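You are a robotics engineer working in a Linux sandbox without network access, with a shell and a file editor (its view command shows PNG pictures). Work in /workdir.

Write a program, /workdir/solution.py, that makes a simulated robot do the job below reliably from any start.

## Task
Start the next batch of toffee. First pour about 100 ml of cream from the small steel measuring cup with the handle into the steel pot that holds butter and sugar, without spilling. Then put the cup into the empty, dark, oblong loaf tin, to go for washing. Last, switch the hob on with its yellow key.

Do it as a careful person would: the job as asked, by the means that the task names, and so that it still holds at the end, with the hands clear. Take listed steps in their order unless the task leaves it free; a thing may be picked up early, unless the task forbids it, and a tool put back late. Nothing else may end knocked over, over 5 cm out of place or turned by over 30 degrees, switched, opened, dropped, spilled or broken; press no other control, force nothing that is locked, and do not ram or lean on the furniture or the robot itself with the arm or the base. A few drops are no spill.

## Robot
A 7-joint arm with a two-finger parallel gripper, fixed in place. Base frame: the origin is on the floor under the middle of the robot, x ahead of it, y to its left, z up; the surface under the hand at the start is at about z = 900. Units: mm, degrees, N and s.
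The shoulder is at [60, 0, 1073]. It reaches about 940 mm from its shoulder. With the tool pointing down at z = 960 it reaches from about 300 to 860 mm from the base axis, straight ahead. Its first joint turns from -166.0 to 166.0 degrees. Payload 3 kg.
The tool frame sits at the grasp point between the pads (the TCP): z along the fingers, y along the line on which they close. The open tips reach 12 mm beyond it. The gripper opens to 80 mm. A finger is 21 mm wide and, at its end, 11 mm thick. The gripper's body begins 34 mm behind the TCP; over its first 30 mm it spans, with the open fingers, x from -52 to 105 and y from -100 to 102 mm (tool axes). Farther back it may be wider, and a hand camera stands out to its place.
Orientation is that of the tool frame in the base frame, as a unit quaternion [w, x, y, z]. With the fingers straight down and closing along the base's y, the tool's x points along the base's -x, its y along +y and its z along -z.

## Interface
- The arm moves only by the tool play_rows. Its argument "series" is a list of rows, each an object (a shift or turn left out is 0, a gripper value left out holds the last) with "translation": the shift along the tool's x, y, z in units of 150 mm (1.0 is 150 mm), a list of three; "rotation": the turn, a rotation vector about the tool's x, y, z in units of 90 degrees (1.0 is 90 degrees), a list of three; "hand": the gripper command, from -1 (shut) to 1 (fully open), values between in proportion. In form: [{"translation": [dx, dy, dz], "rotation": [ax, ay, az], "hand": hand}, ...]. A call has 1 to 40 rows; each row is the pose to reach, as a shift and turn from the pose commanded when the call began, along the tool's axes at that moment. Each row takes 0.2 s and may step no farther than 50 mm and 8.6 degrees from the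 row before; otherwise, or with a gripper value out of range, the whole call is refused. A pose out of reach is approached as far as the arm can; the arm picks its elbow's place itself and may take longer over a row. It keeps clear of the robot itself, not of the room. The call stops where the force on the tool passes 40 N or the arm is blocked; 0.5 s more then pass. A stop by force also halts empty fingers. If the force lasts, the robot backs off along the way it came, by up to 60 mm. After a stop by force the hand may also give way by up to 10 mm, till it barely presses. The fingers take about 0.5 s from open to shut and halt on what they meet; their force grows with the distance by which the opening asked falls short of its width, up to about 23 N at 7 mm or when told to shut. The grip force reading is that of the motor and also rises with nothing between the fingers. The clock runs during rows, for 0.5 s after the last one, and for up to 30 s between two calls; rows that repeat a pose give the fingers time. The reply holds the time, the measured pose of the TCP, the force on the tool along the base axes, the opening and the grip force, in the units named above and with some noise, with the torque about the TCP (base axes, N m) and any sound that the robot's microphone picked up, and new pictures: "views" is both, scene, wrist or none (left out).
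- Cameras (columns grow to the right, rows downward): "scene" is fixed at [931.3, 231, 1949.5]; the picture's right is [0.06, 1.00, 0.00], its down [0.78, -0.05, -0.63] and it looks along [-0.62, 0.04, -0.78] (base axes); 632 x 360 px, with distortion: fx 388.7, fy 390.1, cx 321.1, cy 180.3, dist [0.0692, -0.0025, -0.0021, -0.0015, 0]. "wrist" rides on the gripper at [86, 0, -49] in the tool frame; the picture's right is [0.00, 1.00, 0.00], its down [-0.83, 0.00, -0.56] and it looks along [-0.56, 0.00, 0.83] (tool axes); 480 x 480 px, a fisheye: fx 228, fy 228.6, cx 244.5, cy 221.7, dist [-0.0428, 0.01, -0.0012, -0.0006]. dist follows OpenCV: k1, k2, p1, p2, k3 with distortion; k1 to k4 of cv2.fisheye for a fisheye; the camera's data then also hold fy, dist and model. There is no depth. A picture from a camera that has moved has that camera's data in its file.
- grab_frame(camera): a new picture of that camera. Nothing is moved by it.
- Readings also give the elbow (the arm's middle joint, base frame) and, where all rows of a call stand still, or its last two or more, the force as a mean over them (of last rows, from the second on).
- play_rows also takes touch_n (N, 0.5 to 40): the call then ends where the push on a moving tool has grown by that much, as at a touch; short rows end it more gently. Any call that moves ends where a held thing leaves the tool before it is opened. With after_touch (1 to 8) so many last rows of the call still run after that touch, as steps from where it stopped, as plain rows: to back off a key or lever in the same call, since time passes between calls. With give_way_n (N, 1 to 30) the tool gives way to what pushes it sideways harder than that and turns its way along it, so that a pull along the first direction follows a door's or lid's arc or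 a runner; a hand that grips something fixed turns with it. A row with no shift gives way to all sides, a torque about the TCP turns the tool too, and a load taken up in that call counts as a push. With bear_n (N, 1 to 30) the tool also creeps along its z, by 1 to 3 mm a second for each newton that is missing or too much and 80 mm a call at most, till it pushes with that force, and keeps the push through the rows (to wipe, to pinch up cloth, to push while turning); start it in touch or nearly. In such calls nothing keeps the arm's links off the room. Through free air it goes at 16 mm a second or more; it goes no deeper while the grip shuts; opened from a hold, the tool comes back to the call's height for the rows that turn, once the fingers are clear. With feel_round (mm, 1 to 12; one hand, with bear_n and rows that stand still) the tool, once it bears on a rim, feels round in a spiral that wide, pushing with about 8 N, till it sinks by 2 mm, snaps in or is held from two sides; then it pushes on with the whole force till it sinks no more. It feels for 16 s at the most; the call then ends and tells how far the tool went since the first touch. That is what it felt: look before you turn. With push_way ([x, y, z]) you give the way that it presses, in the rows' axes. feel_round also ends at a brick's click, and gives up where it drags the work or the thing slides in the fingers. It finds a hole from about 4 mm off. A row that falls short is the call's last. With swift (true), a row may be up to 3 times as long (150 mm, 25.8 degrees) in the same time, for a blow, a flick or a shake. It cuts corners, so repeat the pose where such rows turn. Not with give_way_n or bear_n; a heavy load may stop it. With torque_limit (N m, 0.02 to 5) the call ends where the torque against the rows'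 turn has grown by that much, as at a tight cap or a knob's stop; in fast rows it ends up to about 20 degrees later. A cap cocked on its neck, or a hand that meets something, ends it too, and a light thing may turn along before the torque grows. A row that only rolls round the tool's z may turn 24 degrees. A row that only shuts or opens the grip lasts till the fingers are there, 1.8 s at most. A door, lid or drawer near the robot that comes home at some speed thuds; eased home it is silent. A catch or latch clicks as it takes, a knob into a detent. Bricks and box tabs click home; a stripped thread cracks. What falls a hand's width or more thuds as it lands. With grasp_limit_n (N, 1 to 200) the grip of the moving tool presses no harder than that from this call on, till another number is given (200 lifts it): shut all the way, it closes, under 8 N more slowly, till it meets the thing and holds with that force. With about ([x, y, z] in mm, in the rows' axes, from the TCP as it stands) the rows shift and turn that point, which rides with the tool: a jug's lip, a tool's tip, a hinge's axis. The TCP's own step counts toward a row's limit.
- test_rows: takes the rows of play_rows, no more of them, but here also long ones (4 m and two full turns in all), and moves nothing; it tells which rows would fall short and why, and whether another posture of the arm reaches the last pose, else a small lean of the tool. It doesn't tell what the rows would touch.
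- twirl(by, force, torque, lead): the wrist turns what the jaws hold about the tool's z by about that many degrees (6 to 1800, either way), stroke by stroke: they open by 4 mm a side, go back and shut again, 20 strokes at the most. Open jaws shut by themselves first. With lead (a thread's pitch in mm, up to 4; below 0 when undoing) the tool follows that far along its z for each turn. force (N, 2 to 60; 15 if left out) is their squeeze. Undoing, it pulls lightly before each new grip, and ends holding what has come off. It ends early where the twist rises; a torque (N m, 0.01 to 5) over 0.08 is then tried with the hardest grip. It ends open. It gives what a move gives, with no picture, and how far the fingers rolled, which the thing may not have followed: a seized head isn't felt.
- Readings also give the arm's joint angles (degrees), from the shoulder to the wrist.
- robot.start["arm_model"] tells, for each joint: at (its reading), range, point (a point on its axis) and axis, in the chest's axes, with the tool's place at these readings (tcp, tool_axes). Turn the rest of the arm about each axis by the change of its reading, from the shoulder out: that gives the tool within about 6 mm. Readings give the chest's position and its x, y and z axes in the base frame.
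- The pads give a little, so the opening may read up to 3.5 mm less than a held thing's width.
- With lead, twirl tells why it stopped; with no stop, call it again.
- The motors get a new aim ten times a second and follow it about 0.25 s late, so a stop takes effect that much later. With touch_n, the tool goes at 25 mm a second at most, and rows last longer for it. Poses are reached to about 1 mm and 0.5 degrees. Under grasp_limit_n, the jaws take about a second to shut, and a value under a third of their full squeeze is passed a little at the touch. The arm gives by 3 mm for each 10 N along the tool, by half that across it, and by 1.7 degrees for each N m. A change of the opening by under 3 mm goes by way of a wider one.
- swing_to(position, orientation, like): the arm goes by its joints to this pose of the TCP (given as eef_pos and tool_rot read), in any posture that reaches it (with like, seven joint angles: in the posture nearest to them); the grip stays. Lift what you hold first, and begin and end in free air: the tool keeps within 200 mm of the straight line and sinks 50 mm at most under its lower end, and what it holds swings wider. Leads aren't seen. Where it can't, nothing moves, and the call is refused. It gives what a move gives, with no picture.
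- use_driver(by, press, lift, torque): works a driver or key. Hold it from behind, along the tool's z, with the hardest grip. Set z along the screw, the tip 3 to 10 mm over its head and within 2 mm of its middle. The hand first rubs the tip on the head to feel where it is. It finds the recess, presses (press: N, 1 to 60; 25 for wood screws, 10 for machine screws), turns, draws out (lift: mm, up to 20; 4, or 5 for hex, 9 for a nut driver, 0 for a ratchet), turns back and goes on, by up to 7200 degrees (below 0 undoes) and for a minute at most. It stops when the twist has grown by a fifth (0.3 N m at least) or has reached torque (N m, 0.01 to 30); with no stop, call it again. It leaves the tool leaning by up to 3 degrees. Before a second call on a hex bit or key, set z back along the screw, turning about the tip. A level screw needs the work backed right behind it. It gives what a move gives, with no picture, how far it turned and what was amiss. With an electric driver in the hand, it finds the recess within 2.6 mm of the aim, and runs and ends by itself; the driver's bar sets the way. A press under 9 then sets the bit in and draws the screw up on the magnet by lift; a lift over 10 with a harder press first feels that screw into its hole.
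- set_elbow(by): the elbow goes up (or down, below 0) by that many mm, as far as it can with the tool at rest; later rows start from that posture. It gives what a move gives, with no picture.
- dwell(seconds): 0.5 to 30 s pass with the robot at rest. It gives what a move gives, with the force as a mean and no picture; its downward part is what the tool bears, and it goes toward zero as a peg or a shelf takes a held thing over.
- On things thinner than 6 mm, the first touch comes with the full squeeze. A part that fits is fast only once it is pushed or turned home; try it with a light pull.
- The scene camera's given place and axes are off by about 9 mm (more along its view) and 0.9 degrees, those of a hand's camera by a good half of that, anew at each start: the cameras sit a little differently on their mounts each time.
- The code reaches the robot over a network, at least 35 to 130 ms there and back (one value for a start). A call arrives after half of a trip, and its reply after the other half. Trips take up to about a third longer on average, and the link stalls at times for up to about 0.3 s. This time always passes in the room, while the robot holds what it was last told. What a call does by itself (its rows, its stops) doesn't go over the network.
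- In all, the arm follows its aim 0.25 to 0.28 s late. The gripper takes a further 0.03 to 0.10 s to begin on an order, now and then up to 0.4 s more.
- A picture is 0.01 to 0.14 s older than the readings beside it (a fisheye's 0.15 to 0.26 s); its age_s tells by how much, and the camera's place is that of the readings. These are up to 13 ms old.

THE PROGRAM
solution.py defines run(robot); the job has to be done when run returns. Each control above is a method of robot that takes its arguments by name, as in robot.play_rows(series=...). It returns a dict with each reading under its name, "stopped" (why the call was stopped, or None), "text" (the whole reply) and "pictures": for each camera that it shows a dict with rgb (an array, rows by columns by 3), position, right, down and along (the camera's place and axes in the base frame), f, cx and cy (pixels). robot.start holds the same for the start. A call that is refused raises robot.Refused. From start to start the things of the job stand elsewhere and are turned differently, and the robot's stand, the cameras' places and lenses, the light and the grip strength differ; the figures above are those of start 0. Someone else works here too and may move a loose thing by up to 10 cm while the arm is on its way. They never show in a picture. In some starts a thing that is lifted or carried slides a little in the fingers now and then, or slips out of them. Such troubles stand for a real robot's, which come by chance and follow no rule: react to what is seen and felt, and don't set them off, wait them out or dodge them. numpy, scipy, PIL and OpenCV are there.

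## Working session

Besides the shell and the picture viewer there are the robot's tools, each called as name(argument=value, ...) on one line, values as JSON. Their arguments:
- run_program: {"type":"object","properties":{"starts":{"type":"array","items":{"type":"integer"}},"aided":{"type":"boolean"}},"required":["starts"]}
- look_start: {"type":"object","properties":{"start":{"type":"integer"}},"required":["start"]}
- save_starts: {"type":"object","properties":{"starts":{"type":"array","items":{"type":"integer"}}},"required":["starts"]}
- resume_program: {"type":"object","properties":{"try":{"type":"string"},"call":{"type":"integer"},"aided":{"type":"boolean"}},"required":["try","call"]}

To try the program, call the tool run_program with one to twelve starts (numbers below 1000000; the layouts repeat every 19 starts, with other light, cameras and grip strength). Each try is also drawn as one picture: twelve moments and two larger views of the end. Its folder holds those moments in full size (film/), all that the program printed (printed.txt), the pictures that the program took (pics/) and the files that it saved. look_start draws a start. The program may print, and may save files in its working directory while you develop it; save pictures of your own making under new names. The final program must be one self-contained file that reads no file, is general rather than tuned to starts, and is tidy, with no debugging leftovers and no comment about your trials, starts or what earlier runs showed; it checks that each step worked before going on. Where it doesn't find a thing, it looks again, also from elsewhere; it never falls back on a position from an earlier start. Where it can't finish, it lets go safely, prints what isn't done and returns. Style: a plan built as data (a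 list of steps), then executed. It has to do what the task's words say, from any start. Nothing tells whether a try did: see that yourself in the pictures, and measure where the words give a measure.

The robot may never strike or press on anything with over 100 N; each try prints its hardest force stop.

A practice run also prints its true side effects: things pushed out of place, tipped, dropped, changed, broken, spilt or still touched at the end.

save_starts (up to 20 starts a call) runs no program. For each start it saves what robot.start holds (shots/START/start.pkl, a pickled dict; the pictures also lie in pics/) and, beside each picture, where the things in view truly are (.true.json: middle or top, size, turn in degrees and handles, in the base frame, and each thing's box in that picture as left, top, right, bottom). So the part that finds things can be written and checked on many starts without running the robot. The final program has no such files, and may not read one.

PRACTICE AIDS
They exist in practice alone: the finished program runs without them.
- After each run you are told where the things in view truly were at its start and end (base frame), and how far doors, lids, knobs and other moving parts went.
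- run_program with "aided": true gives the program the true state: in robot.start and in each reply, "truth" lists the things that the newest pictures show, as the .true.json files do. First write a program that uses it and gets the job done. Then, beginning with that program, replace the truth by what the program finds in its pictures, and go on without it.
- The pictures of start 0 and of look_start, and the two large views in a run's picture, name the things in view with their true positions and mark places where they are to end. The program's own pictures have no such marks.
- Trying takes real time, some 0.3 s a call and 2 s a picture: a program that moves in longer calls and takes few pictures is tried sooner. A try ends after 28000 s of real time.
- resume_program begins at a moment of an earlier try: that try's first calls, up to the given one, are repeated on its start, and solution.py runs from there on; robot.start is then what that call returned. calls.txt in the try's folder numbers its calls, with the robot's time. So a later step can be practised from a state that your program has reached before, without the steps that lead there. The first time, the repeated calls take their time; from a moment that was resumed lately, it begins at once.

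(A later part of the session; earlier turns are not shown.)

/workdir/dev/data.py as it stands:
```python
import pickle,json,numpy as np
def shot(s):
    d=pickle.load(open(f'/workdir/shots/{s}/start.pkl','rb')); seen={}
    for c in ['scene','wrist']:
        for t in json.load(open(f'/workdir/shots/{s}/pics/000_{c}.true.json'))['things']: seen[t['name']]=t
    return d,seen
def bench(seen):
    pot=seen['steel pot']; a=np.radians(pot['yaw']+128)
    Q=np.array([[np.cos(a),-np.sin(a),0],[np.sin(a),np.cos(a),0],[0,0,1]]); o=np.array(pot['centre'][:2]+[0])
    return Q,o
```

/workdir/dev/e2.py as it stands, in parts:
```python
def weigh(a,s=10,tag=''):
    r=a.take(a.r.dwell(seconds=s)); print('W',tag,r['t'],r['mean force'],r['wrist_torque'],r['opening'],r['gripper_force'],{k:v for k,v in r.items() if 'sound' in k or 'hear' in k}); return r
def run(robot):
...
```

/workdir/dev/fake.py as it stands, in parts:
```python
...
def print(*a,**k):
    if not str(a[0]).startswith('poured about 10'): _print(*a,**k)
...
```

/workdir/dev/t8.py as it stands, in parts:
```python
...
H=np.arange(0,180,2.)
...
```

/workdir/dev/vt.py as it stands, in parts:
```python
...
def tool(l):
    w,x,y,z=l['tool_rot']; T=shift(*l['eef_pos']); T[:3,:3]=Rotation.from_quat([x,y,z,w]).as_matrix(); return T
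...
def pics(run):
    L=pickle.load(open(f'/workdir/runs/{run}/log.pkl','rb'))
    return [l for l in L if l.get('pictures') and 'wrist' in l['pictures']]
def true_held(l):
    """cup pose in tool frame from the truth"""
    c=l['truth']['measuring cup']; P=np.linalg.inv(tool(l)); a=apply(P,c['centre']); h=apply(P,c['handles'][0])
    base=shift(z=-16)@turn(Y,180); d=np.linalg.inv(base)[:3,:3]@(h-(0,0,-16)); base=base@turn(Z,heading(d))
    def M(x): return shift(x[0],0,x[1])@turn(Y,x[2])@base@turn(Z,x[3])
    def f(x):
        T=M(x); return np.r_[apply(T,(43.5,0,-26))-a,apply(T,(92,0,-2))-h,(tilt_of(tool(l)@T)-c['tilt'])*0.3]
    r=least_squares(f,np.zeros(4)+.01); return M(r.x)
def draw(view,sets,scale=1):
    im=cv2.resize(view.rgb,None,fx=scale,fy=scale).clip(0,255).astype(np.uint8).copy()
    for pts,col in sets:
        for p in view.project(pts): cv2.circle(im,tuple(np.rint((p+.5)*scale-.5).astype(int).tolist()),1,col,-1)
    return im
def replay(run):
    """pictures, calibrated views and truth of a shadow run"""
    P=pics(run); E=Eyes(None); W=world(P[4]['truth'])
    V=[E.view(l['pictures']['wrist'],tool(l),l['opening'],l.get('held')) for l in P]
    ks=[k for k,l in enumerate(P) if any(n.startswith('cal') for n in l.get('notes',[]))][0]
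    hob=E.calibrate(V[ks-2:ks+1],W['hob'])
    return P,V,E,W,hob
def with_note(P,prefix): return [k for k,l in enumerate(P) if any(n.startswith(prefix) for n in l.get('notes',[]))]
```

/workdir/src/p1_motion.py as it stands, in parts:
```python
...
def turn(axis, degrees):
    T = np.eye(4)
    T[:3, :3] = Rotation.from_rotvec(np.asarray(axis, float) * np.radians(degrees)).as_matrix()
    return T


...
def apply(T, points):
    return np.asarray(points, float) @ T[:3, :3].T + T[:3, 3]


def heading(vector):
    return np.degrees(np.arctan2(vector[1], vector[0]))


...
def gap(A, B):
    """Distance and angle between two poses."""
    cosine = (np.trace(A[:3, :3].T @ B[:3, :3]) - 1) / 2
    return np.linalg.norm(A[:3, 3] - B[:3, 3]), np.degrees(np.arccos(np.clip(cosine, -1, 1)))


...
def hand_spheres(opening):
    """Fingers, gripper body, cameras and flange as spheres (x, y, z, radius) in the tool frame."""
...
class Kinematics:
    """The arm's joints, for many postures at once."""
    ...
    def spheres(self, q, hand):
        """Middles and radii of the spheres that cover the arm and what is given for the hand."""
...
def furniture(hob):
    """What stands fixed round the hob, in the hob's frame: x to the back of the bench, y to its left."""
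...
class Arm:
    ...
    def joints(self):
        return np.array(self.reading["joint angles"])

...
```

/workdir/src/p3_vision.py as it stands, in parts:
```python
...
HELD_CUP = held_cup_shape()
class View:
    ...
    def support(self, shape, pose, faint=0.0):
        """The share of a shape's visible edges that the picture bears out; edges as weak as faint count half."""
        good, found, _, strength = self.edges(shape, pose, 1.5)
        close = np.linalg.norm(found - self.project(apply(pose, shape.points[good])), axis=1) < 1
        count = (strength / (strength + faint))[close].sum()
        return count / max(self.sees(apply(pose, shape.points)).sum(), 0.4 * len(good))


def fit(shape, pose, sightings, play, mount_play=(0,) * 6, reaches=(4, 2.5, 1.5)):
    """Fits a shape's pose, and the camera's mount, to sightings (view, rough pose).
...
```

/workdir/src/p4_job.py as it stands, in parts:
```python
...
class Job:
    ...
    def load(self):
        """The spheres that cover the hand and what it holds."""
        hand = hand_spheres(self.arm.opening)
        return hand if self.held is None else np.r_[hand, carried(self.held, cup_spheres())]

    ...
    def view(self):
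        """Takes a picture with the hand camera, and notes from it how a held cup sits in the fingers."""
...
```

```bash
cd /workdir && cat dev/showlog.py && python3 dev/showlog.py 018_start49 0 100 | cut -c1-260
```

```text
import pickle,sys,numpy as np
L=pickle.load(open(f'/workdir/runs/{sys.argv[1]}/log.pkl','rb')); a,b=(int(sys.argv[2]),int(sys.argv[3])) if len(sys.argv)>2 else (0,999)
for k,l in enumerate(L):
    if a<=k<b:
        c=l['truth'].get('measuring cup',{}); kw=l['kw']
        print(k,l['tag'],l['call'][:5],len(kw.get('series',[])) or kw.get('seconds',''),{x:y for x,y in kw.items() if x not in('series','seconds')} or '',l.get('t'),np.round(l.get('eef_pos',[0])).tolist(),'o',l.get('opening'),'g',l.get('gripper_force'),'f',l.get('mean force',l.get('ft_force')),l.get('stopped') or '',l.get('heard') or '',(c.get('centre'),c.get('yaw'),c.get('tilt')) if l.get('pictures') else '',*l.get('notes',[]))
0 start start   0.0 [294.0, 287.0, 1429.0] o 79.8 g 0.2 f [0.1, 0.4, 0.0]   ([365.0, 639.0, 926.0], -114.0, 0)
1 survey play_ 4  1.4 [294.0, 287.0, 1429.0] o 79.8 g 0.0 f [-0.04, 0.07, 0.06]   
2 survey play_ 1 {'views': 'wrist'} 2.2 [294.0, 287.0, 1429.0] o 79.8 g 0.0 f [0.14, -0.29, -0.16]   ([365.0, 639.0, 926.0], -114.0, 0)
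3 survey play_ 10  8.6 [445.0, 236.0, 1285.0] o 79.8 g 0.1 f [-0.3, 0.1, 1.0]   
4 survey play_ 1 {'views': 'wrist'} 9.3 [445.0, 236.0, 1285.0] o 79.8 g 0.0 f [0.13, -0.12, -0.04]   ([365.0, 639.0, 926.0], -114.0, 0)
5 survey play_ 8  12.6 [439.0, 173.0, 1143.0] o 79.8 g 0.0 f [0.4, 0.9, 0.5]   
6 survey play_ 1 {'views': 'wrist'} 13.4 [439.0, 174.0, 1143.0] o 79.8 g 0.0 f [-0.07, 0.03, 0.33]   ([365.0, 639.0, 926.0], -114.0, 0)
7 survey play_ 12  17.9 [381.0, 266.0, 1144.0] o 79.8 g 0.0 f [-1.4, 0.0, 0.4]   
8 survey play_ 1 {'views': 'wrist'} 18.7 [381.0, 266.0, 1144.0] o 79.8 g 0.0 f [-0.25, 0.1, -0.16]   ([365.0, 639.0, 926.0], -114.0, 0) cal (-0.3,0.9,0)
9 survey play_ 10  23.2 [529.0, 333.0, 1315.0] o 79.8 g 0.0 f [-0.3, 0.5, 0.6]   
10 survey play_ 1 {'views': 'wrist'} 24.0 [529.0, 333.0, 1315.0] o 79.8 g 0.1 f [-0.1, -0.04, -0.12]   ([365.0, 639.0, 926.0], -114.0, 0) pot 1.74(-2.5,1.0,-2)
11 survey play_ 16  29.7 [178.0, 644.0, 1274.0] o 79.8 g 0.1 f [-1.0, -0.1, -0.4]   
12 survey play_ 1 {'views': 'wrist'} 30.5 [177.0, 644.0, 1274.0] o 79.8 g 0.0 f [-0.07, 0.04, 0.02]   ([365.0, 639.0, 926.0], -114.0, 0) tin 1.76(0.2,-0.1,-1)
13 pick_up play_ 4  34.9 [177.0, 644.0, 1274.0] o 79.8 g 0.0 f [-0.23, -0.22, -0.06]   
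14 pick_up play_ 1 {'views': 'wrist'} 35.7 [177.0, 644.0, 1274.0] o 79.8 g 0.0 f [-0.14, 0.04, 0.12]   ([365.0, 639.0, 926.0], -114.0, 0)
15 pick_up play_ 10  39.6 [347.0, 604.0, 1123.0] o 79.8 g 0.1 f [0.0, 0.2, -0.6]   
16 pick_up play_ 1 {'views': 'wrist'} 40.4 [347.0, 604.0, 1123.0] o 79.8 g 0.1 f [0.11, 0.15, -0.08]   ([365.0, 639.0, 926.0], -114.0, 0) cup (1.5,-0.3,1) tin 1.76(0.6,-0.5,-1)
17 pick_up play_ 15  59.8 [407.0, 648.0, 1011.0] o 79.8 g 0.1 f [-0.1, -0.1, -0.3]   
18 pick_up play_ 1 {'views': 'wrist'} 60.6 [407.0, 647.0, 1011.0] o 79.8 g 0.1 f [0.2, 0.08, 0.06]   ([365.0, 639.0, 926.0], -114.0, 0) B 2.08None
19 pick_up play_ 1 {'views': 'wrist'} 61.9 [407.0, 647.0, 1011.0] o 79.8 g 0.1 f [-0.18, 0.13, 0.03]   ([365.0, 639.0, 926.0], -114.0, 0)
20 pick_up play_ 15  67.0 [346.0, 606.0, 1122.0] o 79.8 g 0.0 f [0.0, -0.4, 0.0]   
21 pick_up play_ 1 {'views': 'wrist'} 67.8 [346.0, 606.0, 1122.0] o 79.8 g 0.0 f [-0.15, -0.12, 0.2]   ([365.0, 639.0, 926.0], -114.0, 0) cup (0.9,-0.2,1) tin 1.72(0.2,-0.7,-0)
22 pick_up play_ 21  87.3 [353.0, 669.0, 1123.0] o 79.8 g 0.1 f [0.5, 0.2, 0.0]   
23 pick_up play_ 7  89.3 [353.0, 669.0, 1012.0] o 79.8 g 0.0 f [0.4, 0.6, -0.7]   
24 pick_up play_ 1 {'views': 'wrist'} 90.1 [353.0, 669.0, 1012.0] o 79.8 g 0.1 f [0.03, -0.05, -0.03]   ([365.0, 639.0, 926.0], -114.0, 0) B 1.58(2.2,-2.1,1)
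25 pick_up play_ 15  94.1 [407.0, 686.0, 987.0] o 79.8 g 0.0 f [-5.9, -4.2, 3.1]   
26 pick_up play_ 11 {'touch_n': 3} 95.1 [408.0, 685.0, 985.0] o 79.8 g 0.2 f [-4.0, -2.7, 0.3] stopped in row 2: the force on the tool changed by as much as was asked; the commanded pose now lies on the row's line, as far along as the tool got  
27 pick_up play_ 12  98.1 [407.0, 687.0, 1042.0] o 79.8 g 0.1 f [-8.3, -4.7, -5.7]   
28 pick_up play_ 4  99.5 [407.0, 687.0, 1042.0] o 79.8 g 0.0 f [-8.27, -4.02, -4.73]   
29 pick_up play_ 1 {'views': 'wrist'} 100.3 [407.0, 687.0, 1042.0] o 79.8 g 0.0 f [-7.73, -4.29, -4.7]   ([365.0, 639.0, 926.0], -114.0, 0)
30 pick_up play_ 21  107.0 [348.0, 608.0, 1125.0] o 79.8 g 0.1 f [-0.7, 0.9, -0.1]   
31 pick_up play_ 1 {'views': 'wrist'} 107.8 [348.0, 608.0, 1126.0] o 79.8 g 0.1 f [0.04, 0.0, 0.13]   ([365.0, 639.0, 926.0], -114.0, 0) cup (1.0,0.1,1) tin 1.82(0.4,-0.8,-1)
32 pick_up play_ 14  125.5 [384.0, 710.0, 1012.0] o 79.8 g 0.0 f [0.0, 0.6, 0.9]   
33 pick_up play_ 1 {'views': 'wrist'} 126.3 [384.0, 710.0, 1012.0] o 79.8 g 0.0 f [0.07, -0.46, 0.08]   ([365.0, 639.0, 926.0], -114.0, 0) B 1.84(-0.7,-1.6,1)
34 pick_up play_ 15  130.2 [383.0, 651.0, 988.0] o 79.8 g 0.1 f [-0.8, -0.2, -0.3]   
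35 pick_up play_ 11 {'touch_n': 3} 133.4 [382.0, 651.0, 939.0] o 79.8 g 0.0 f [0.4, 0.1, 1.3]   
36 pick_up play_ 14 {'touch_n': 6} 136.8 [382.0, 680.0, 938.0] o 79.8 g 0.0 f [0.2, -0.6, -0.2]   
37 pick_up play_ 4  138.4 [380.0, 680.0, 939.0] o 77.8 g 28.3 f [0.11, -0.21, 0.08]   
38 pick_up play_ 1 {'views': 'wrist'} 139.2 [380.0, 680.0, 939.0] o 77.8 g 28.2 f [-0.19, -0.22, 0.34]   ([364.0, 639.0, 926.0], -114.0, 0) [0.35 -9,10 8/0]
39 pick_up play_ 18  147.4 [384.0, 682.0, 1049.0] o 77.8 g 28.1 f [-0.9, -0.4, -1.8]   
40 pour play_ 29  156.0 [514.0, 438.0, 1184.0] o 77.8 g 28.1 f [0.5, 0.2, -2.3]   
41 pour play_ 1 {'views': 'wrist'} 156.8 [513.0, 438.0, 1185.0] o 77.8 g 27.9 f [0.02, 0.03, -1.75]   ([489.0, 472.0, 1167.0], 125.0, 7) [0.42 -8,9 3/7] P 1.10None
42 pour play_ 9  163.2 [516.0, 439.0, 1289.0] o 77.8 g 28.2 f [0.2, -0.4, -2.8]   
43 pour play_ 16  167.0 [607.0, 388.0, 1288.0] o 77.8 g 28.3 f [0.8, 0.3, -2.4]   
44 pour play_ 1 {'views': 'wrist'} 167.8 [606.0, 388.0, 1288.0] o 77.8 g 28.3 f [0.01, -0.18, -1.97]   ([564.0, 381.0, 1271.0], -170.0, 6) [0.44 -9,11 2/6] pot 1.62(-0.2,-0.4,0)
45 pour play_ 16  177.0 [550.0, 411.0, 1288.0] o 77.8 g 27.4 f [0.3, -0.2, -2.5]   
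46 pour play_ 9  179.4 [548.0, 410.0, 1185.0] o 77.8 g 28.0 f [-0.5, -0.4, -2.5]   
47 pour play_ 1 {'views': 'wrist'} 180.2 [548.0, 410.0, 1185.0] o 77.8 g 27.8 f [0.12, 0.22, -2.15]   ([523.0, 445.0, 1168.0], 125.0, 5) [0.42 -9,11 5/5] P 1.27(-1.0,-1.2,0)
48 pour play_ 7  187.7 [549.0, 410.0, 1184.0] o 77.8 g 28.1 f [1.2, -0.1, -1.8]   
49 pour dwell 2  190.2 [549.0, 410.0, 1184.0] o 77.8 g 28.1 f [0.19, 0.03, -2.0]   
50 pour dwell 20.0  210.8 [549.0, 410.0, 1184.0] o 77.8 g 28.3 f [0.01, -0.02, -1.88]   
51 pour dwell 20.0  231.4 [549.0, 410.0, 1184.0] o 77.8 g 27.5 f [0.05, -0.01, -1.92]   
52 pour play_ 28  237.6 [551.0, 410.0, 1200.0] o 77.8 g 28.3 f [0.3, 1.2, -2.0]   
53 pour play_ 28  243.8 [561.0, 403.0, 1203.0] o 77.7 g 27.8 f [0.0, -0.2, -1.6]   
54 pour dwell 2  246.4 [561.0, 403.0, 1203.0] o 77.7 g 27.8 f [0.01, 0.04, -1.23]   
55 pour dwell 20.0  267.0 [561.0, 403.0, 1203.0] o 77.7 g 27.3 f [0.03, 0.03, -1.32]   
56 pour play_ 1 {'views': 'wrist'} 267.8 [561.0, 403.0, 1203.0] o 77.7 g 28.0 f [-0.05, -0.29, -1.22]   ([538.0, 438.0, 1223.0], 115.0, 46) [0.46 -10,14 56/46]
57 pour play_ 17  274.6 [572.0, 399.0, 1201.0] o 77.6 g 27.9 f [-0.1, 0.3, -0.9]   
58 pour dwell 2  277.1 [572.0, 399.0, 1201.0] o 77.6 g 28.3 f [0.04, -0.11, -0.71]   
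59 pour dwell 20.0  297.7 [572.0, 399.0, 1201.0] o 77.6 g 27.4 f [0.01, 0.01, -0.98]   
60 pour play_ 1 {'views': 'wrist'} 298.5 [572.0, 399.0, 1201.0] o 77.6 g 27.3 f [0.04, 0.19, -1.19]   ([555.0, 430.0, 1230.0], 105.0, 61) [0.41 -12,15 75/61]
61 pour play_ 30  308.8 [546.0, 412.0, 1186.0] o 77.6 g 27.8 f [-0.1, 0.3, -0.7]   
62 pour dwell 2  311.4 [546.0, 412.0, 1186.0] o 77.6 g 27.6 f [-0.15, -0.2, -0.97]   
63 put_in_tin play_ 5  315.6 [547.0, 412.0, 1203.0] o 77.6 g 27.7 f [-0.4, 0.4, -0.7]   
64 put_in_tin play_ 29  322.0 [234.0, 419.0, 1208.0] o 77.6 g 27.6 f [-0.4, 0.1, -1.6]   
65 put_in_tin play_ 29  328.4 [39.0, 698.0, 1208.0] o 77.6 g 27.4 f [0.0, 1.3, -1.1]   
66 put_in_tin play_ 12  329.4 [39.0, 696.0, 1210.0] o 77.6 g 27.7 f [0.7, -1.0, -0.7]   
67 put_in_tin play_ 14  330.8 [39.0, 693.0, 1209.0] o 77.6 g 27.5 f [-1.0, 1.2, -1.5]   
68 put_in_tin play_ 5  333.0 [32.0, 689.0, 1209.0] o 77.6 g 27.3 f [-0.2, 0.6, -1.2]   
69 put_in_tin play_ 11  335.8 [33.0, 689.0, 1073.0] o 77.6 g 27.8 f [-0.2, 1.0, -0.7]   
70 put_in_tin play_ 1 {'views': 'wrist'} 336.6 [32.0, 689.0, 1073.0] o 77.6 g 27.5 f [0.12, -0.1, -1.06]   ([65.0, 720.0, 1060.0], 40.0, 8) [0.41 -9,11 14/8] T 1.38None
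71 put_in_tin play_ 15  345.0 [3.0, 696.0, 1180.0] o 77.6 g 28.0 f [-0.6, 0.7, -1.1]   
72 put_in_tin play_ 1 {'views': 'wrist'} 345.8 [3.0, 696.0, 1180.0] o 77.6 g 28.2 f [-0.06, 0.26, -1.05]   ([45.0, 685.0, 1163.0], -16.0, 7) [0.45 -10,11 2/7] tin 1.18
73 put_in_tin play_ 10  355.9 [110.0, 664.0, 1155.0] o 77.6 g 27.5 f [-0.4, -1.1, 0.0]   
74 put_in_tin play_ 1 {'views': 'wrist'} 356.7 [110.0, 664.0, 1155.0] o 77.6 g 27.7 f [0.15, 0.2, -0.85]   ([148.0, 646.0, 1137.0], -25.0, 9) [0.50 -10,11 0/9] tin 1.53(-0.1,-0.6,-0)
75 put_in_tin play_ 14  368.4 [104.0, 758.0, 1069.0] o 77.6 g 27.9 f [0.5, 0.4, -0.7]   
76 put_in_tin play_ 1 {'views': 'wrist'} 369.2 [104.0, 757.0, 1069.0] o 77.6 g 27.9 f [-0.05, -0.02, -0.5]   ([144.0, 779.0, 1060.0], 24.0, 12) [0.42 -10,11 20/12] T 1.38(0.8,0.4,-0)
77 put_in_tin play_ 5  376.2 [103.0, 757.0, 1069.0] o 77.6 g 27.5 f [-0.4, 0.0, -1.2]   
78 put_in_tin play_ 33 {'touch_n': 2.5} 382.8 [103.0, 756.0, 963.0] o 77.6 g 27.6 f [0.7, 1.8, -1.4] stopped in row 30: the force on the tool changed by as much as was asked; the commanded pose now lies on the row's line, as far along as the tool got  
79 put_in_tin play_ 4  384.2 [103.0, 756.0, 963.0] o 80.0 g 0.1 f [-0.05, 0.33, 0.01]   
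80 put_in_tin play_ 15  387.8 [107.0, 758.0, 995.0] o 80.0 g 0.1 f [0.2, -0.5, -0.5]   
81 put_in_tin play_ 14  391.2 [102.0, 759.0, 1069.0] o 80.0 g 0.1 f [-0.4, 0.0, 0.5]   
82 put_in_tin play_ 23  397.2 [138.0, 686.0, 1140.0] o 80.0 g 0.0 f [-0.4, 0.3, 0.1]   
83 put_in_tin play_ 1 {'views': 'wrist'} 398.0 [137.0, 686.0, 1141.0] o 80.0 g 0.0 f [-0.53, -0.04, -0.56]   ([142.0, 778.0, 930.0], 27.0, 0) tin 1.60(0.1,-0.9,-0) in 2.24 tilt 0
84 switch_on play_ 4  402.1 [137.0, 686.0, 1141.0] o 0.0 g 22.0 f [0.16, 0.03, -0.09]   
85 switch_on play_ 18  406.9 [422.0, 226.0, 1137.0] o 0.0 g 21.5 f [-0.3, -0.5, -0.2]   
86 switch_on play_ 1 {'views': 'wrist'} 407.7 [422.0, 226.0, 1137.0] o 0.0 g 22.1 f [0.21, 0.03, -0.16]   ([142.0, 778.0, 930.0], 27.0, 0) H 2.67(-0.1,0.8,-0)
87 switch_on play_ 12  412.3 [562.0, 194.0, 1054.0] o 0.0 g 22.2 f [-0.5, 0.8, -0.9]   
88 switch_on play_ 11  415.1 [563.0, 193.0, 1002.0] o 0.0 g 21.7 f [-0.5, 1.1, 1.4]   
89 switch_on play_ 18 {'touch_n': 6} 419.2 [563.0, 194.0, 987.0] o 0.0 g 21.9 f [-0.1, 0.0, 0.2]   
90 switch_on play_ 13  422.4 [563.0, 194.0, 1054.0] o 0.0 g 21.4 f [0.3, 0.2, -0.1]   
91 switch_on play_ 12  426.0 [421.0, 226.0, 1138.0] o 0.0 g 22.2 f [-0.5, -0.2, 0.8]   
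92 switch_on play_ 1 {'views': 'wrist'} 426.8 [421.0, 226.0, 1138.0] o 0.0 g 22.1 f [-0.02, -0.16, 0.03]   ([142.0, 778.0, 930.0], 27.0, 0) H 2.68(-0.3,0.8,0) lcd 1.00
93 switch_on play_ 12  431.1 [562.0, 194.0, 1045.0] o 0.0 g 22.3 f [0.2, -0.2, 0.3]   
94 switch_on play_ 11  433.8 [563.0, 193.0, 993.0] o 0.0 g 21.8 f [0.1, -0.3, 0.4]   
95 switch_on play_ 18 {'touch_n': 10} 438.1 [563.0, 193.0, 979.0] o 0.0 g 22.1 f [-0.9, -0.5, 6.0]  click 
96 switch_on play_ 13  441.2 [563.0, 193.0, 1045.0] o 0.0 g 21.2 f [-0.1, 0.3, 0.6]   
97 switch_on play_ 12  444.9 [422.0, 227.0, 1138.0] o 0.0 g 22.4 f [0.3, -1.1, -0.1]   
98 switch_on play_ 1 {'views': 'wrist'} 445.7 [422.0, 227.0, 1138.0] o 0.0 g 21.8 f [0.12, 0.11, 0.22]   ([142.0, 778.0, 930.0], 27.0, 0) H 2.67(-0.1,0.8,0) lcd 0.81
```

View /workdir/runs/018_start49/film.png

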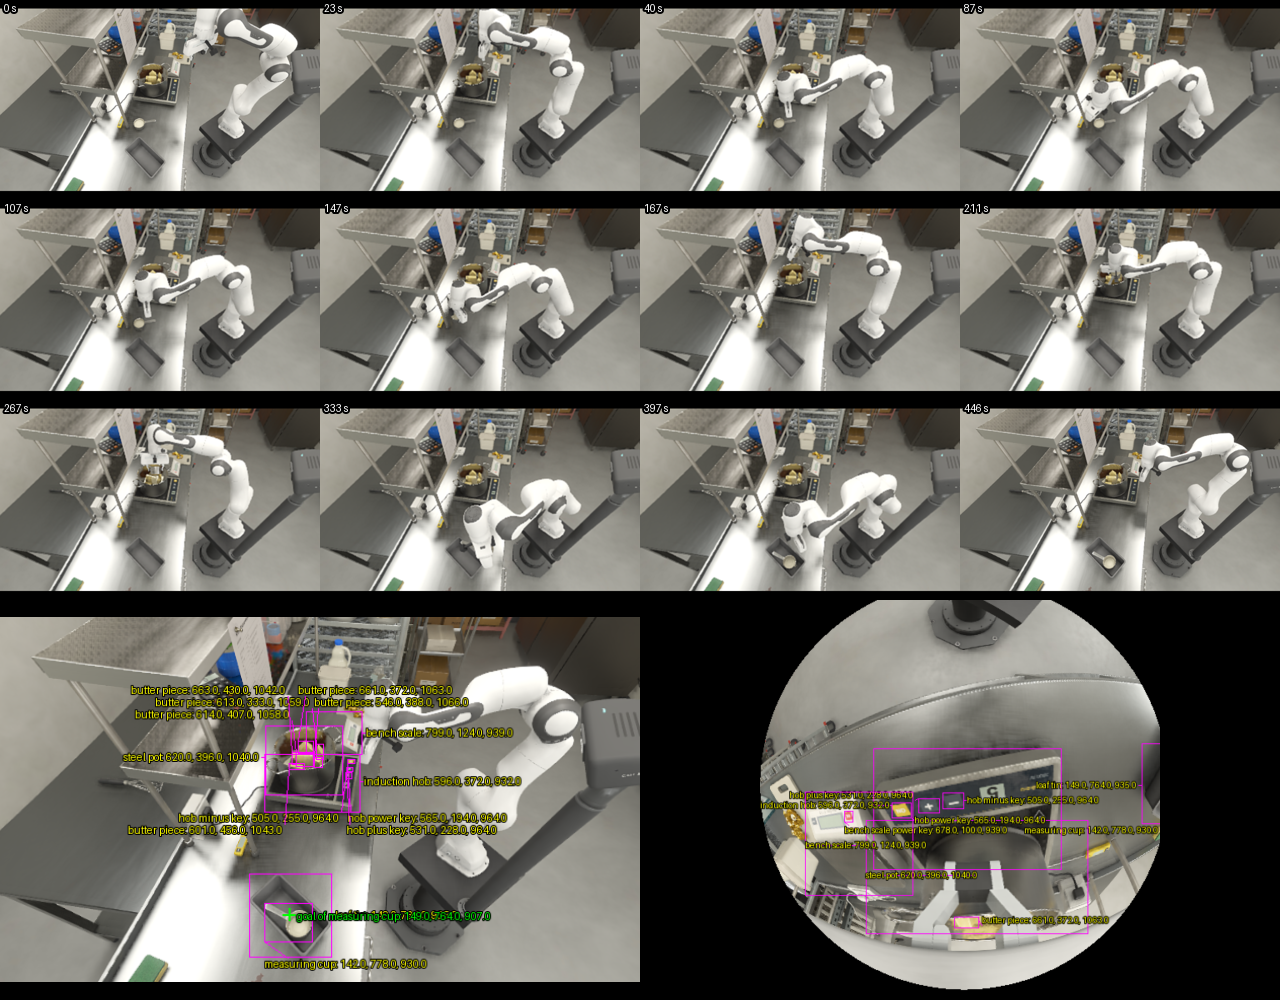

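```bash
cd /workdir && cat > dev/t20.py <<'EOF'
from vt import *
run='018_start49'
L=pickle.load(open(f'/workdir/runs/{run}/log.pkl','rb'))
P,V,E,W,hob=replay(run)
K=Kinematics(L[0])
np.set_printoptions(precision=1,suppress=True)
for k in (24,25,26,27,28,29):
    l=L[k]; T=tool(l); f=np.array(l.get('mean force',l['ft_force'])); tq=np.array(l['wrist_torque'])*1000
    m,r=K.spheres(np.array([l['joint angles']]),hand_spheres(80))
    ds=[d(m[0])-r for d in furniture(W['hob'])]
    i=np.argmin(ds[2])
    p=np.cross(f,tq)/(f@f)
    print(k,'post clr',ds[2][i].round(1),apply(np.linalg.inv(T),m[0][i]),r[i],'others',[d.min().round() for d in ds],'f tool',T[:3,:3].T@f,'line pt tool',T[:3,:3].T@p,'post in tool',apply(np.linalg.inv(T),[*apply(W['hob'],(301,388,0))[:2],T[2,3]+60]), l['joint angles'])
print(T)
ims=[]
for k in (24,29,33,38):
    l=L[k]; v=E.view(l['pictures']['wrist'],tool(l),80)
    post=np.array([apply(W['hob'],(301+13*np.cos(a),388+13*np.sin(a),z)) for a in np.radians(np.arange(0,360,30)) for z in (-64,0,100)])
    ims.append(draw(v,[(post,(255,0,0))],1.5))
cv2.imwrite('/tmp/a.png',np.vstack([np.hstack(ims[:2]),np.hstack(ims[2:])])[...,::-1])
EOF
cd dev && python3 t20.py
```

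```text
24 post clr 31.3 [ 87.6  -0.5 -55.6] 21.0 others [np.float64(100.0), np.float64(167.0), np.float64(31.0), np.float64(97.0), np.float64(443.0), np.float64(341.0)] f tool [0.  0.1 0. ] line pt tool [384.5 -98.9  88.6] post in tool [110.1 -60.3 -36.3] [52.6, 32.6, 20.2, 84.9, -24.9, 58.3, -115.7]
25 post clr 9.5 [ 20.2 -60.1 -45.2] 12.0 others [np.float64(73.0), np.float64(130.0), np.float64(9.0), np.float64(63.0), np.float64(406.0), np.float64(365.0)] f tool [-5.9  2.2 -4.7] line pt tool [ 42.7 -50.2 -77.4] post in tool [ 56.2 -59.9 -47.2] [51.7, 41.1, 18.8, 75.1, -26.5, 58.0, -119.6]
26 post clr 9.0 [ 20.9 -60.1 -46.2] 12.0 others [np.float64(72.0), np.float64(129.0), np.float64(9.0), np.float64(64.0), np.float64(406.0), np.float64(366.0)] f tool [-4.4  1.4 -1.4] line pt tool [  18.3  -51.6 -105. ] post in tool [ 56.2 -60.4 -47.2] [51.7, 41.1, 18.7, 75.3, -26.7, 57.7, -119.5]
27 post clr 10.0 [ 20.1 -60.2 -46.4] 12.0 others [np.float64(129.0), np.float64(167.0), np.float64(10.0), np.float64(44.0), np.float64(414.0), np.float64(371.0)] f tool [-10.4   1.9   3.3] line pt tool [-21.4 -40.2 -44.2] post in tool [ 56.6 -57.2 -48.4] [52.1, 39.6, 19.9, 69.3, -25.3, 65.8, -122.1]
28 post clr 10.0 [ 20.1 -60.2 -46.4] 12.0 others [np.float64(129.0), np.float64(167.0), np.float64(10.0), np.float64(44.0), np.float64(414.0), np.float64(371.0)] f tool [-10.    1.2   2.5] line pt tool [-18.5 -47.5 -51. ] post in tool [ 56.6 -57.2 -48.4] [52.1, 39.6, 19.9, 69.3, -25.3, 65.8, -122.1]
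29 post clr 10.0 [ 20.1 -60.2 -46.4] 12.0 others [np.float64(129.0), np.float64(167.0), np.float64(10.0), np.float64(44.0), np.float64(414.0), np.float64(371.0)] f tool [-9.5  1.7  2.5] line pt tool [-22.6 -45.7 -54.8] post in tool [ 56.6 -57.2 -48.4] [52.1, 39.6, 19.9, 69.3, -25.3, 65.8, -122.1]
[[   0.9    0.3    0.2  406.8]
 [   0.3   -1.     0.1  687. ]
 [   0.2    0.    -1.  1042.4]
 [   0.     0.     0.     1. ]]
```

View /tmp/a.png

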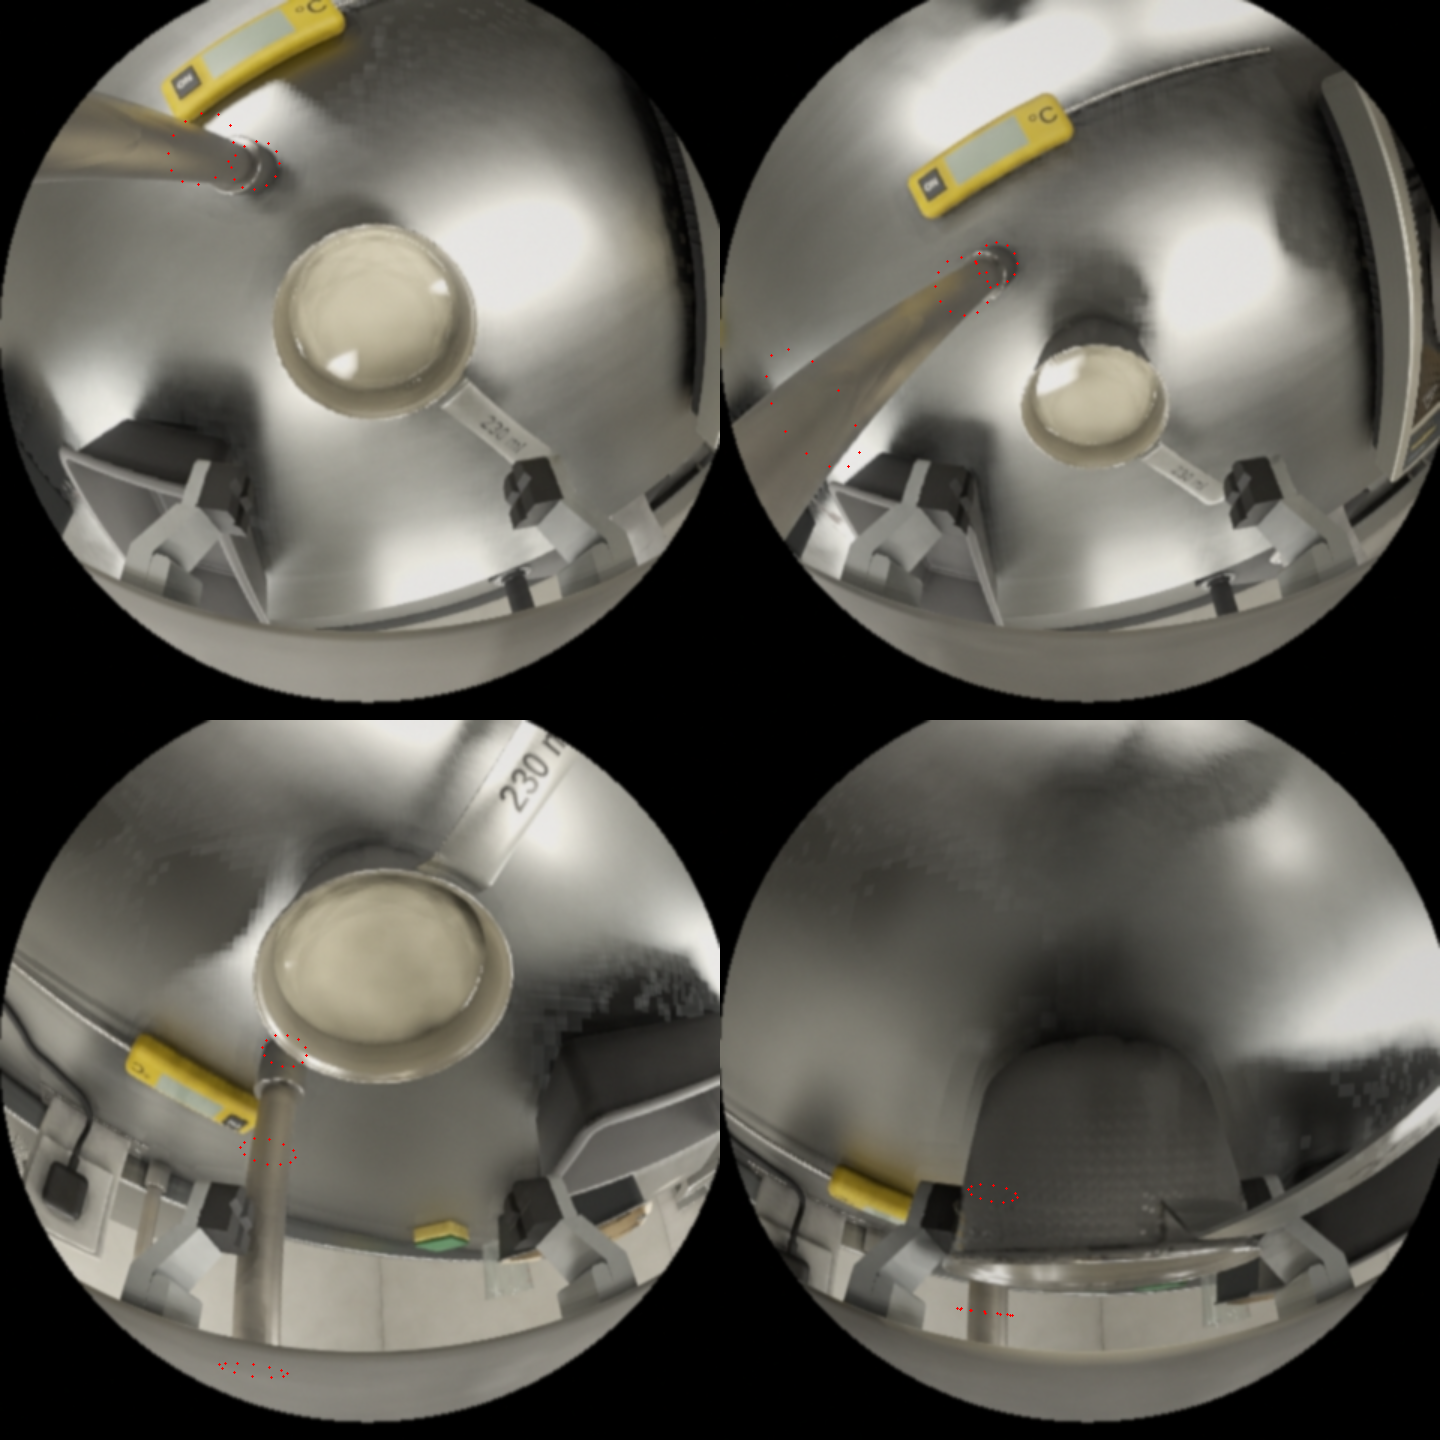

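```bash
cd /workdir && cat dev/t9.py dev/fake.py dev/fakeall.sh; ls runs | wc -l; ls runs/*/log.pkl | wc -l; cat > dev/t21.py <<'EOF'
from vt import *
run=sys.argv[1]
P,V,E,W,hob=replay(run)
ims=[]
for k in with_note(P,'[')[:6]:
    l=P[k]; T=tool(l); H=true_held(l); est=l['held']
    v=E.view(l['pictures']['wrist'],T,l['opening'])
    f=lambda H: T@H@turn(Z,heading(H[0,:3]))
    tp=fit(HELD_CUP,f(H),[(v,f(H))],(4,1,4,3,6,0),reaches=(3,1.5))
    print(k,H[:3,3].round(1),est[:3,3].round(1),'true',round(v.support(HELD_CUP,f(H),8),2),'true fitted',round(v.support(HELD_CUP,tp,8),2),np.round(gap(tp,f(H)),1),'est',round(v.support(HELD_CUP,f(est),8),2))
    ims.append(draw(v,[(apply(tp,HELD_CUP.points),(0,255,0)),(apply(f(est),HELD_CUP.points),(255,0,0))],2)[380:900,200:800])
cv2.imwrite('/tmp/a.png',np.vstack([np.hstack(ims[:3]),np.hstack(ims[3:6])])[...,::-1])
EOF
cd dev && python3 t21.py 018_start49
```

```text
from vt import *
for run in sys.argv[1:]:
    print('==',run); prev=None; path=0
    L=pickle.load(open(f'/workdir/runs/{run}/log.pkl','rb'))
    for k,l in enumerate(L):
        if 'eef_pos' not in l: continue
        if 70<l['opening']<79.3:
            if prev is not None: path+=np.linalg.norm(np.subtract(l['eef_pos'],prev))
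            prev=l['eef_pos']
            if l.get('pictures') and 'measuring cup' in l['truth']:
                c=l['truth']['measuring cup']; H=true_held(l); up=H[:3,2]
                print(k,l['t'],'z',round(l['eef_pos'][2]),'path',round(path),'o',l['opening'],'held',H[[0,2],3].round(1),'pitch',round(np.degrees(np.arctan2(-up[0],-up[2])),1),'tilt',c['tilt'],'| seen',*( [l['held'][[0,2],3].round(1),round(np.degrees(np.arctan2(-l['held'][0,2],-l['held'][2,2])),1)] if 'held' in l else []))
        else: prev=None; path=0
"""Kinematic stand-in for the robot, to test the planning offline."""
import sys,copy,time; sys.path.insert(0,'/workdir/dev')
from data import *
exec(''.join(open(f'/workdir/{f}').read() for f in ('src/p0_head.py','src/p1_motion.py','src/p4_job.py')))
class Fake:
    Refused=Exception
    def __init__(s,d):
        s.start=d; s.k=Kinematics(d); s.q=np.array(d['joint angles']); s.T=Arm(s).pose; s.o=80; s.t=0; s.trace=[]; s.w=1.94; s.path=0
    def rep(s,**kw):
        x,y,z,w=Rotation.from_matrix(s.T[:3,:3]).as_quat()
        return {'eef_pos':s.T[:3,3].tolist(),'tool_rot':[w,x,y,z],'joint angles':s.q.tolist(),'opening':s.o,'stopped':None,'pictures':{'wrist':None},'mean force':[0,0,-s.w],'t':s.t,**kw}
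    def play_rows(s,series,**kw):
        T0=s.T; prev=T0; assert len(series)<=40
        for r in series:
            S=shift(*np.multiply(r['translation'],150)); S[:3,:3]=Rotation.from_rotvec(np.multiply(r['rotation'],90),degrees=True).as_matrix(); T=T0@S
            g=gap(prev,T); assert g[0]<=50 and g[1]<=8.6,g; prev=T
            q,m=s.k.solve(s.q[None],T[None],8); s.q=q[0]
            if m[0]>4: print('   MISS',m[0].round(),s.q.round())
            if 'hand' in r: s.o=(r['hand']+1)*40; s.o=78 if (s.o==0 and T[2,3]<945) else s.o
            if s.job.held is not None:
                s.w=min(s.w,0.7+0.0098*np.interp(tilt_of(T@s.job.held),TILTS,HOLDS)); s.path+=g[0]
        s.T=T; s.t+=0.2*len(series)+0.6
        return s.rep()
    def dwell(s,seconds): s.t+=seconds; return s.rep()
HOB,POT,TIN,BOWL='hob','pot','tin','cup'
class Eyes:
    def __init__(s,robot): s.w=robot.world
    def view(s,*a): return None
    def hob(s,*a): return s.w['hob']
    calibrate=hob
    def pot(s,*a): return s.w['pot']
    def tin(s,*a): return s.w['tin']
    def again(s,shape,*a): return s.w[shape]
    def cup_in_tin(s,*a): return True
    def cup(s,*a): return s.w['cup']
    bowl=cup
    def display_changed(s,*a): return True
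    def held_cup(s,v,tool,held): return held
def world(t):
    p=t['steel pot']; c=t['measuring cup']; n=t['loaf tin']; pot=flat(*p['centre'][:2],1116,p['yaw'])
    return dict(pot=pot,hob=flat(*p['centre'][:2],HOB_Z,p['yaw']+128)@shift(-181),tin=flat(*n['centre'][:2],970,n['yaw']),cup=flat(*c['centre'][:2],952,c['yaw'])@shift(-43.5))
def trial(d,w,label):
    r=Fake(d); r.world=w; job=r.job=Job(r); out=[]; t0=time.process_time()
    tr=job.arm.travel
    def travel(*a,**k):
        i=tr(*a,**k); q,f=job.arm.forecast; out.append(f'{f[1:40].min():.0f}/{f[40:].min():.0f}'+(f'[a{heading(np.linalg.inv(i[2])[:3,0]):.0f},p{tilt_of(i[2]@DOWN):.0f}]' if isinstance(i,list) else str(i) if isinstance(i,tuple) and np.isscalar(i[0]) else '')); return i
    job.arm.travel=travel; lg=job.set_down
    def let_go(a,p): c=p@job.held; out.append(f'lean{tilt_of(c):.0f},drop{carried(c,cup_spheres())[:,2].min()-904:.0f}'); w['cup']=flat(*c[:2,3],952,heading(c[:3,0])); lg(a,p)
    job.set_down=let_go
    try:
        for name in ('survey','pick_up','pour','put_in_tin','switch_on'): out.append('|'); getattr(job,name)()
    except Trouble as e: out.append(f'TROUBLE {name} {e}')
    print(label,' '.join(out),f't{r.t:.0f} path{r.path:.0f} cpu{time.process_time()-t0:.0f}',flush=True)
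_print=print
def print(*a,**k):
    if not str(a[0]).startswith('poured about 10'): _print(*a,**k)
if __name__=='__main__':
    for s in map(int,sys.argv[1:]):
        d,t=shot(s); trial(d,world(t),s)
#!/bin/bash
cd /workdir; export OMP_NUM_THREADS=1 OPENBLAS_NUM_THREADS=1; (python3 dev/fake.py 0 1 2 3 4 5 6 7 8 9 > /tmp/a.txt 2>&1 & python3 dev/fake.py 10 11 12 13 14 15 16 17 18 > /tmp/b.txt 2>&1; wait); cat /tmp/a.txt /tmp/b.txt | sed 's/^\([0-9]*\) |[^|]*|/\1/'
46
42
16 [ -1.7   0.  -13.1] [-9.4 -0.3 -5.8] true 0.17 true fitted 0.37 [1.2 1.2] est 0.42
17 [ -1.9   0.  -13.5] [-7.8 -0.1 -7. ] true 0.22 true fitted 0.44 [0.9 1.3] est 0.45
18 [ -2.    0.  -12.6] [-8.9  0.2 -4.5] true 0.22 true fitted 0.44 [1.  1.3] est 0.45
19 [ -1.9   0.  -12.2] [-9.5 -0.4 -5.3] true 0.2 true fitted 0.27 [0.8 0.7] est 0.42
20 [ -1.8   0.  -13.1] [-10.2  -2.   -1.7] true 0.3 true fitted 0.54 [0.6 0.9] est 0.47
21 [ -1.5   0.  -13.8] [-11.6  -1.   -0.8] true 0.31 true fitted 0.39 [0.4 1. ] est 0.43
```

View /tmp/a.png

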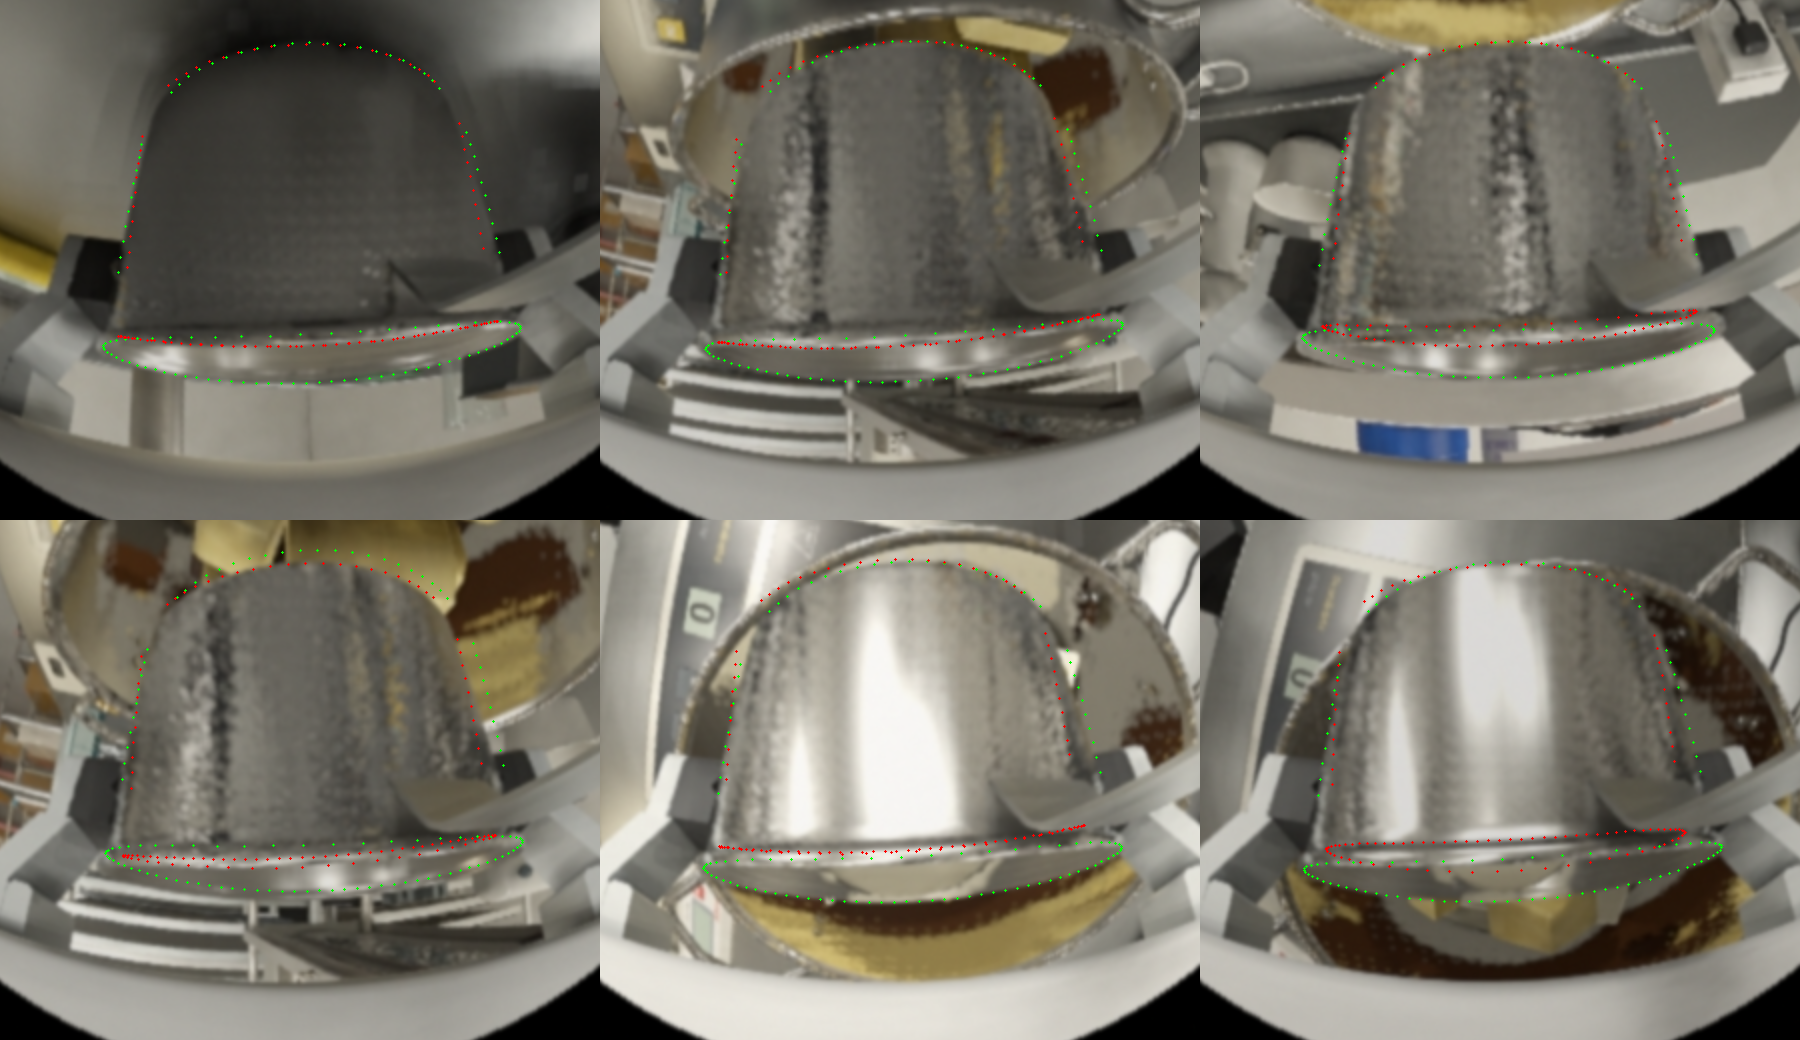

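```bash
cd /workdir && cat > dev/heldset.py <<'EOF'
from vt import *
import os
out={}
for p in sorted(glob.glob('/workdir/runs/*/log.pkl')):
    run=p.split('/')[-2]
    try: P=pics(run)
    except Exception as e: print(run,'bad',e); continue
    seqs=[]; cur=None
    for l in P:
        if 'held' in l and 'mount' in l:
            first=l['eef_pos'][2]<950
            if first: cur=[]; seqs.append(cur)
            if cur is not None: cur.append(dict(pic=l['pictures']['wrist'],tool=tool(l),opening=l['opening'],mount=l['mount'],true=true_held(l),est=l['held'],cup=l['truth']['measuring cup']))
    for i,s in enumerate(seqs): out[f'{run}.{i}']=s
    if seqs: print(run,[len(s) for s in seqs],[ (round(np.degrees(np.arctan2(-s[0]['true'][0,2],-s[0]['true'][2,2]))), round(heading(np.linalg.inv(s[0]['true'])[:3,0]))) for s in seqs])
pickle.dump(out,open('/tmp/heldset.pkl','wb'))
EOF
cd dev && python3 heldset.py
```

```text
013_start2 [7] [(0, 49)]
013_start22 [1, 13] [(0, 51), (0, -131)]
013_start5 [6] [(0, -49)]
013_start8 [5] [(13, -131)]
017_start26 [6] [(-1, 48)]
017_start28 [7] [(0, 50)]
017_start29 [5] [(0, 50)]
017_start31 [5] [(0, 50)]
017_start32 [5] [(0, 51)]
017_start33 [5] [(-13, 133)]
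017_start34 [5] [(0, 132)]
017_start36 [5] [(0, -48)]
017_start37 [5] [(0, -49)]
018_start39 [4] [(0, -49)]
018_start42 [6, 2] [(0, -50), (0, -50)]
018_start44 [11] [(-13, -131)]
018_start46 [9] [(13, -131)]
018_start49 [10] [(12, 24)]
018_start53 [1] [(-1, 131)]
```

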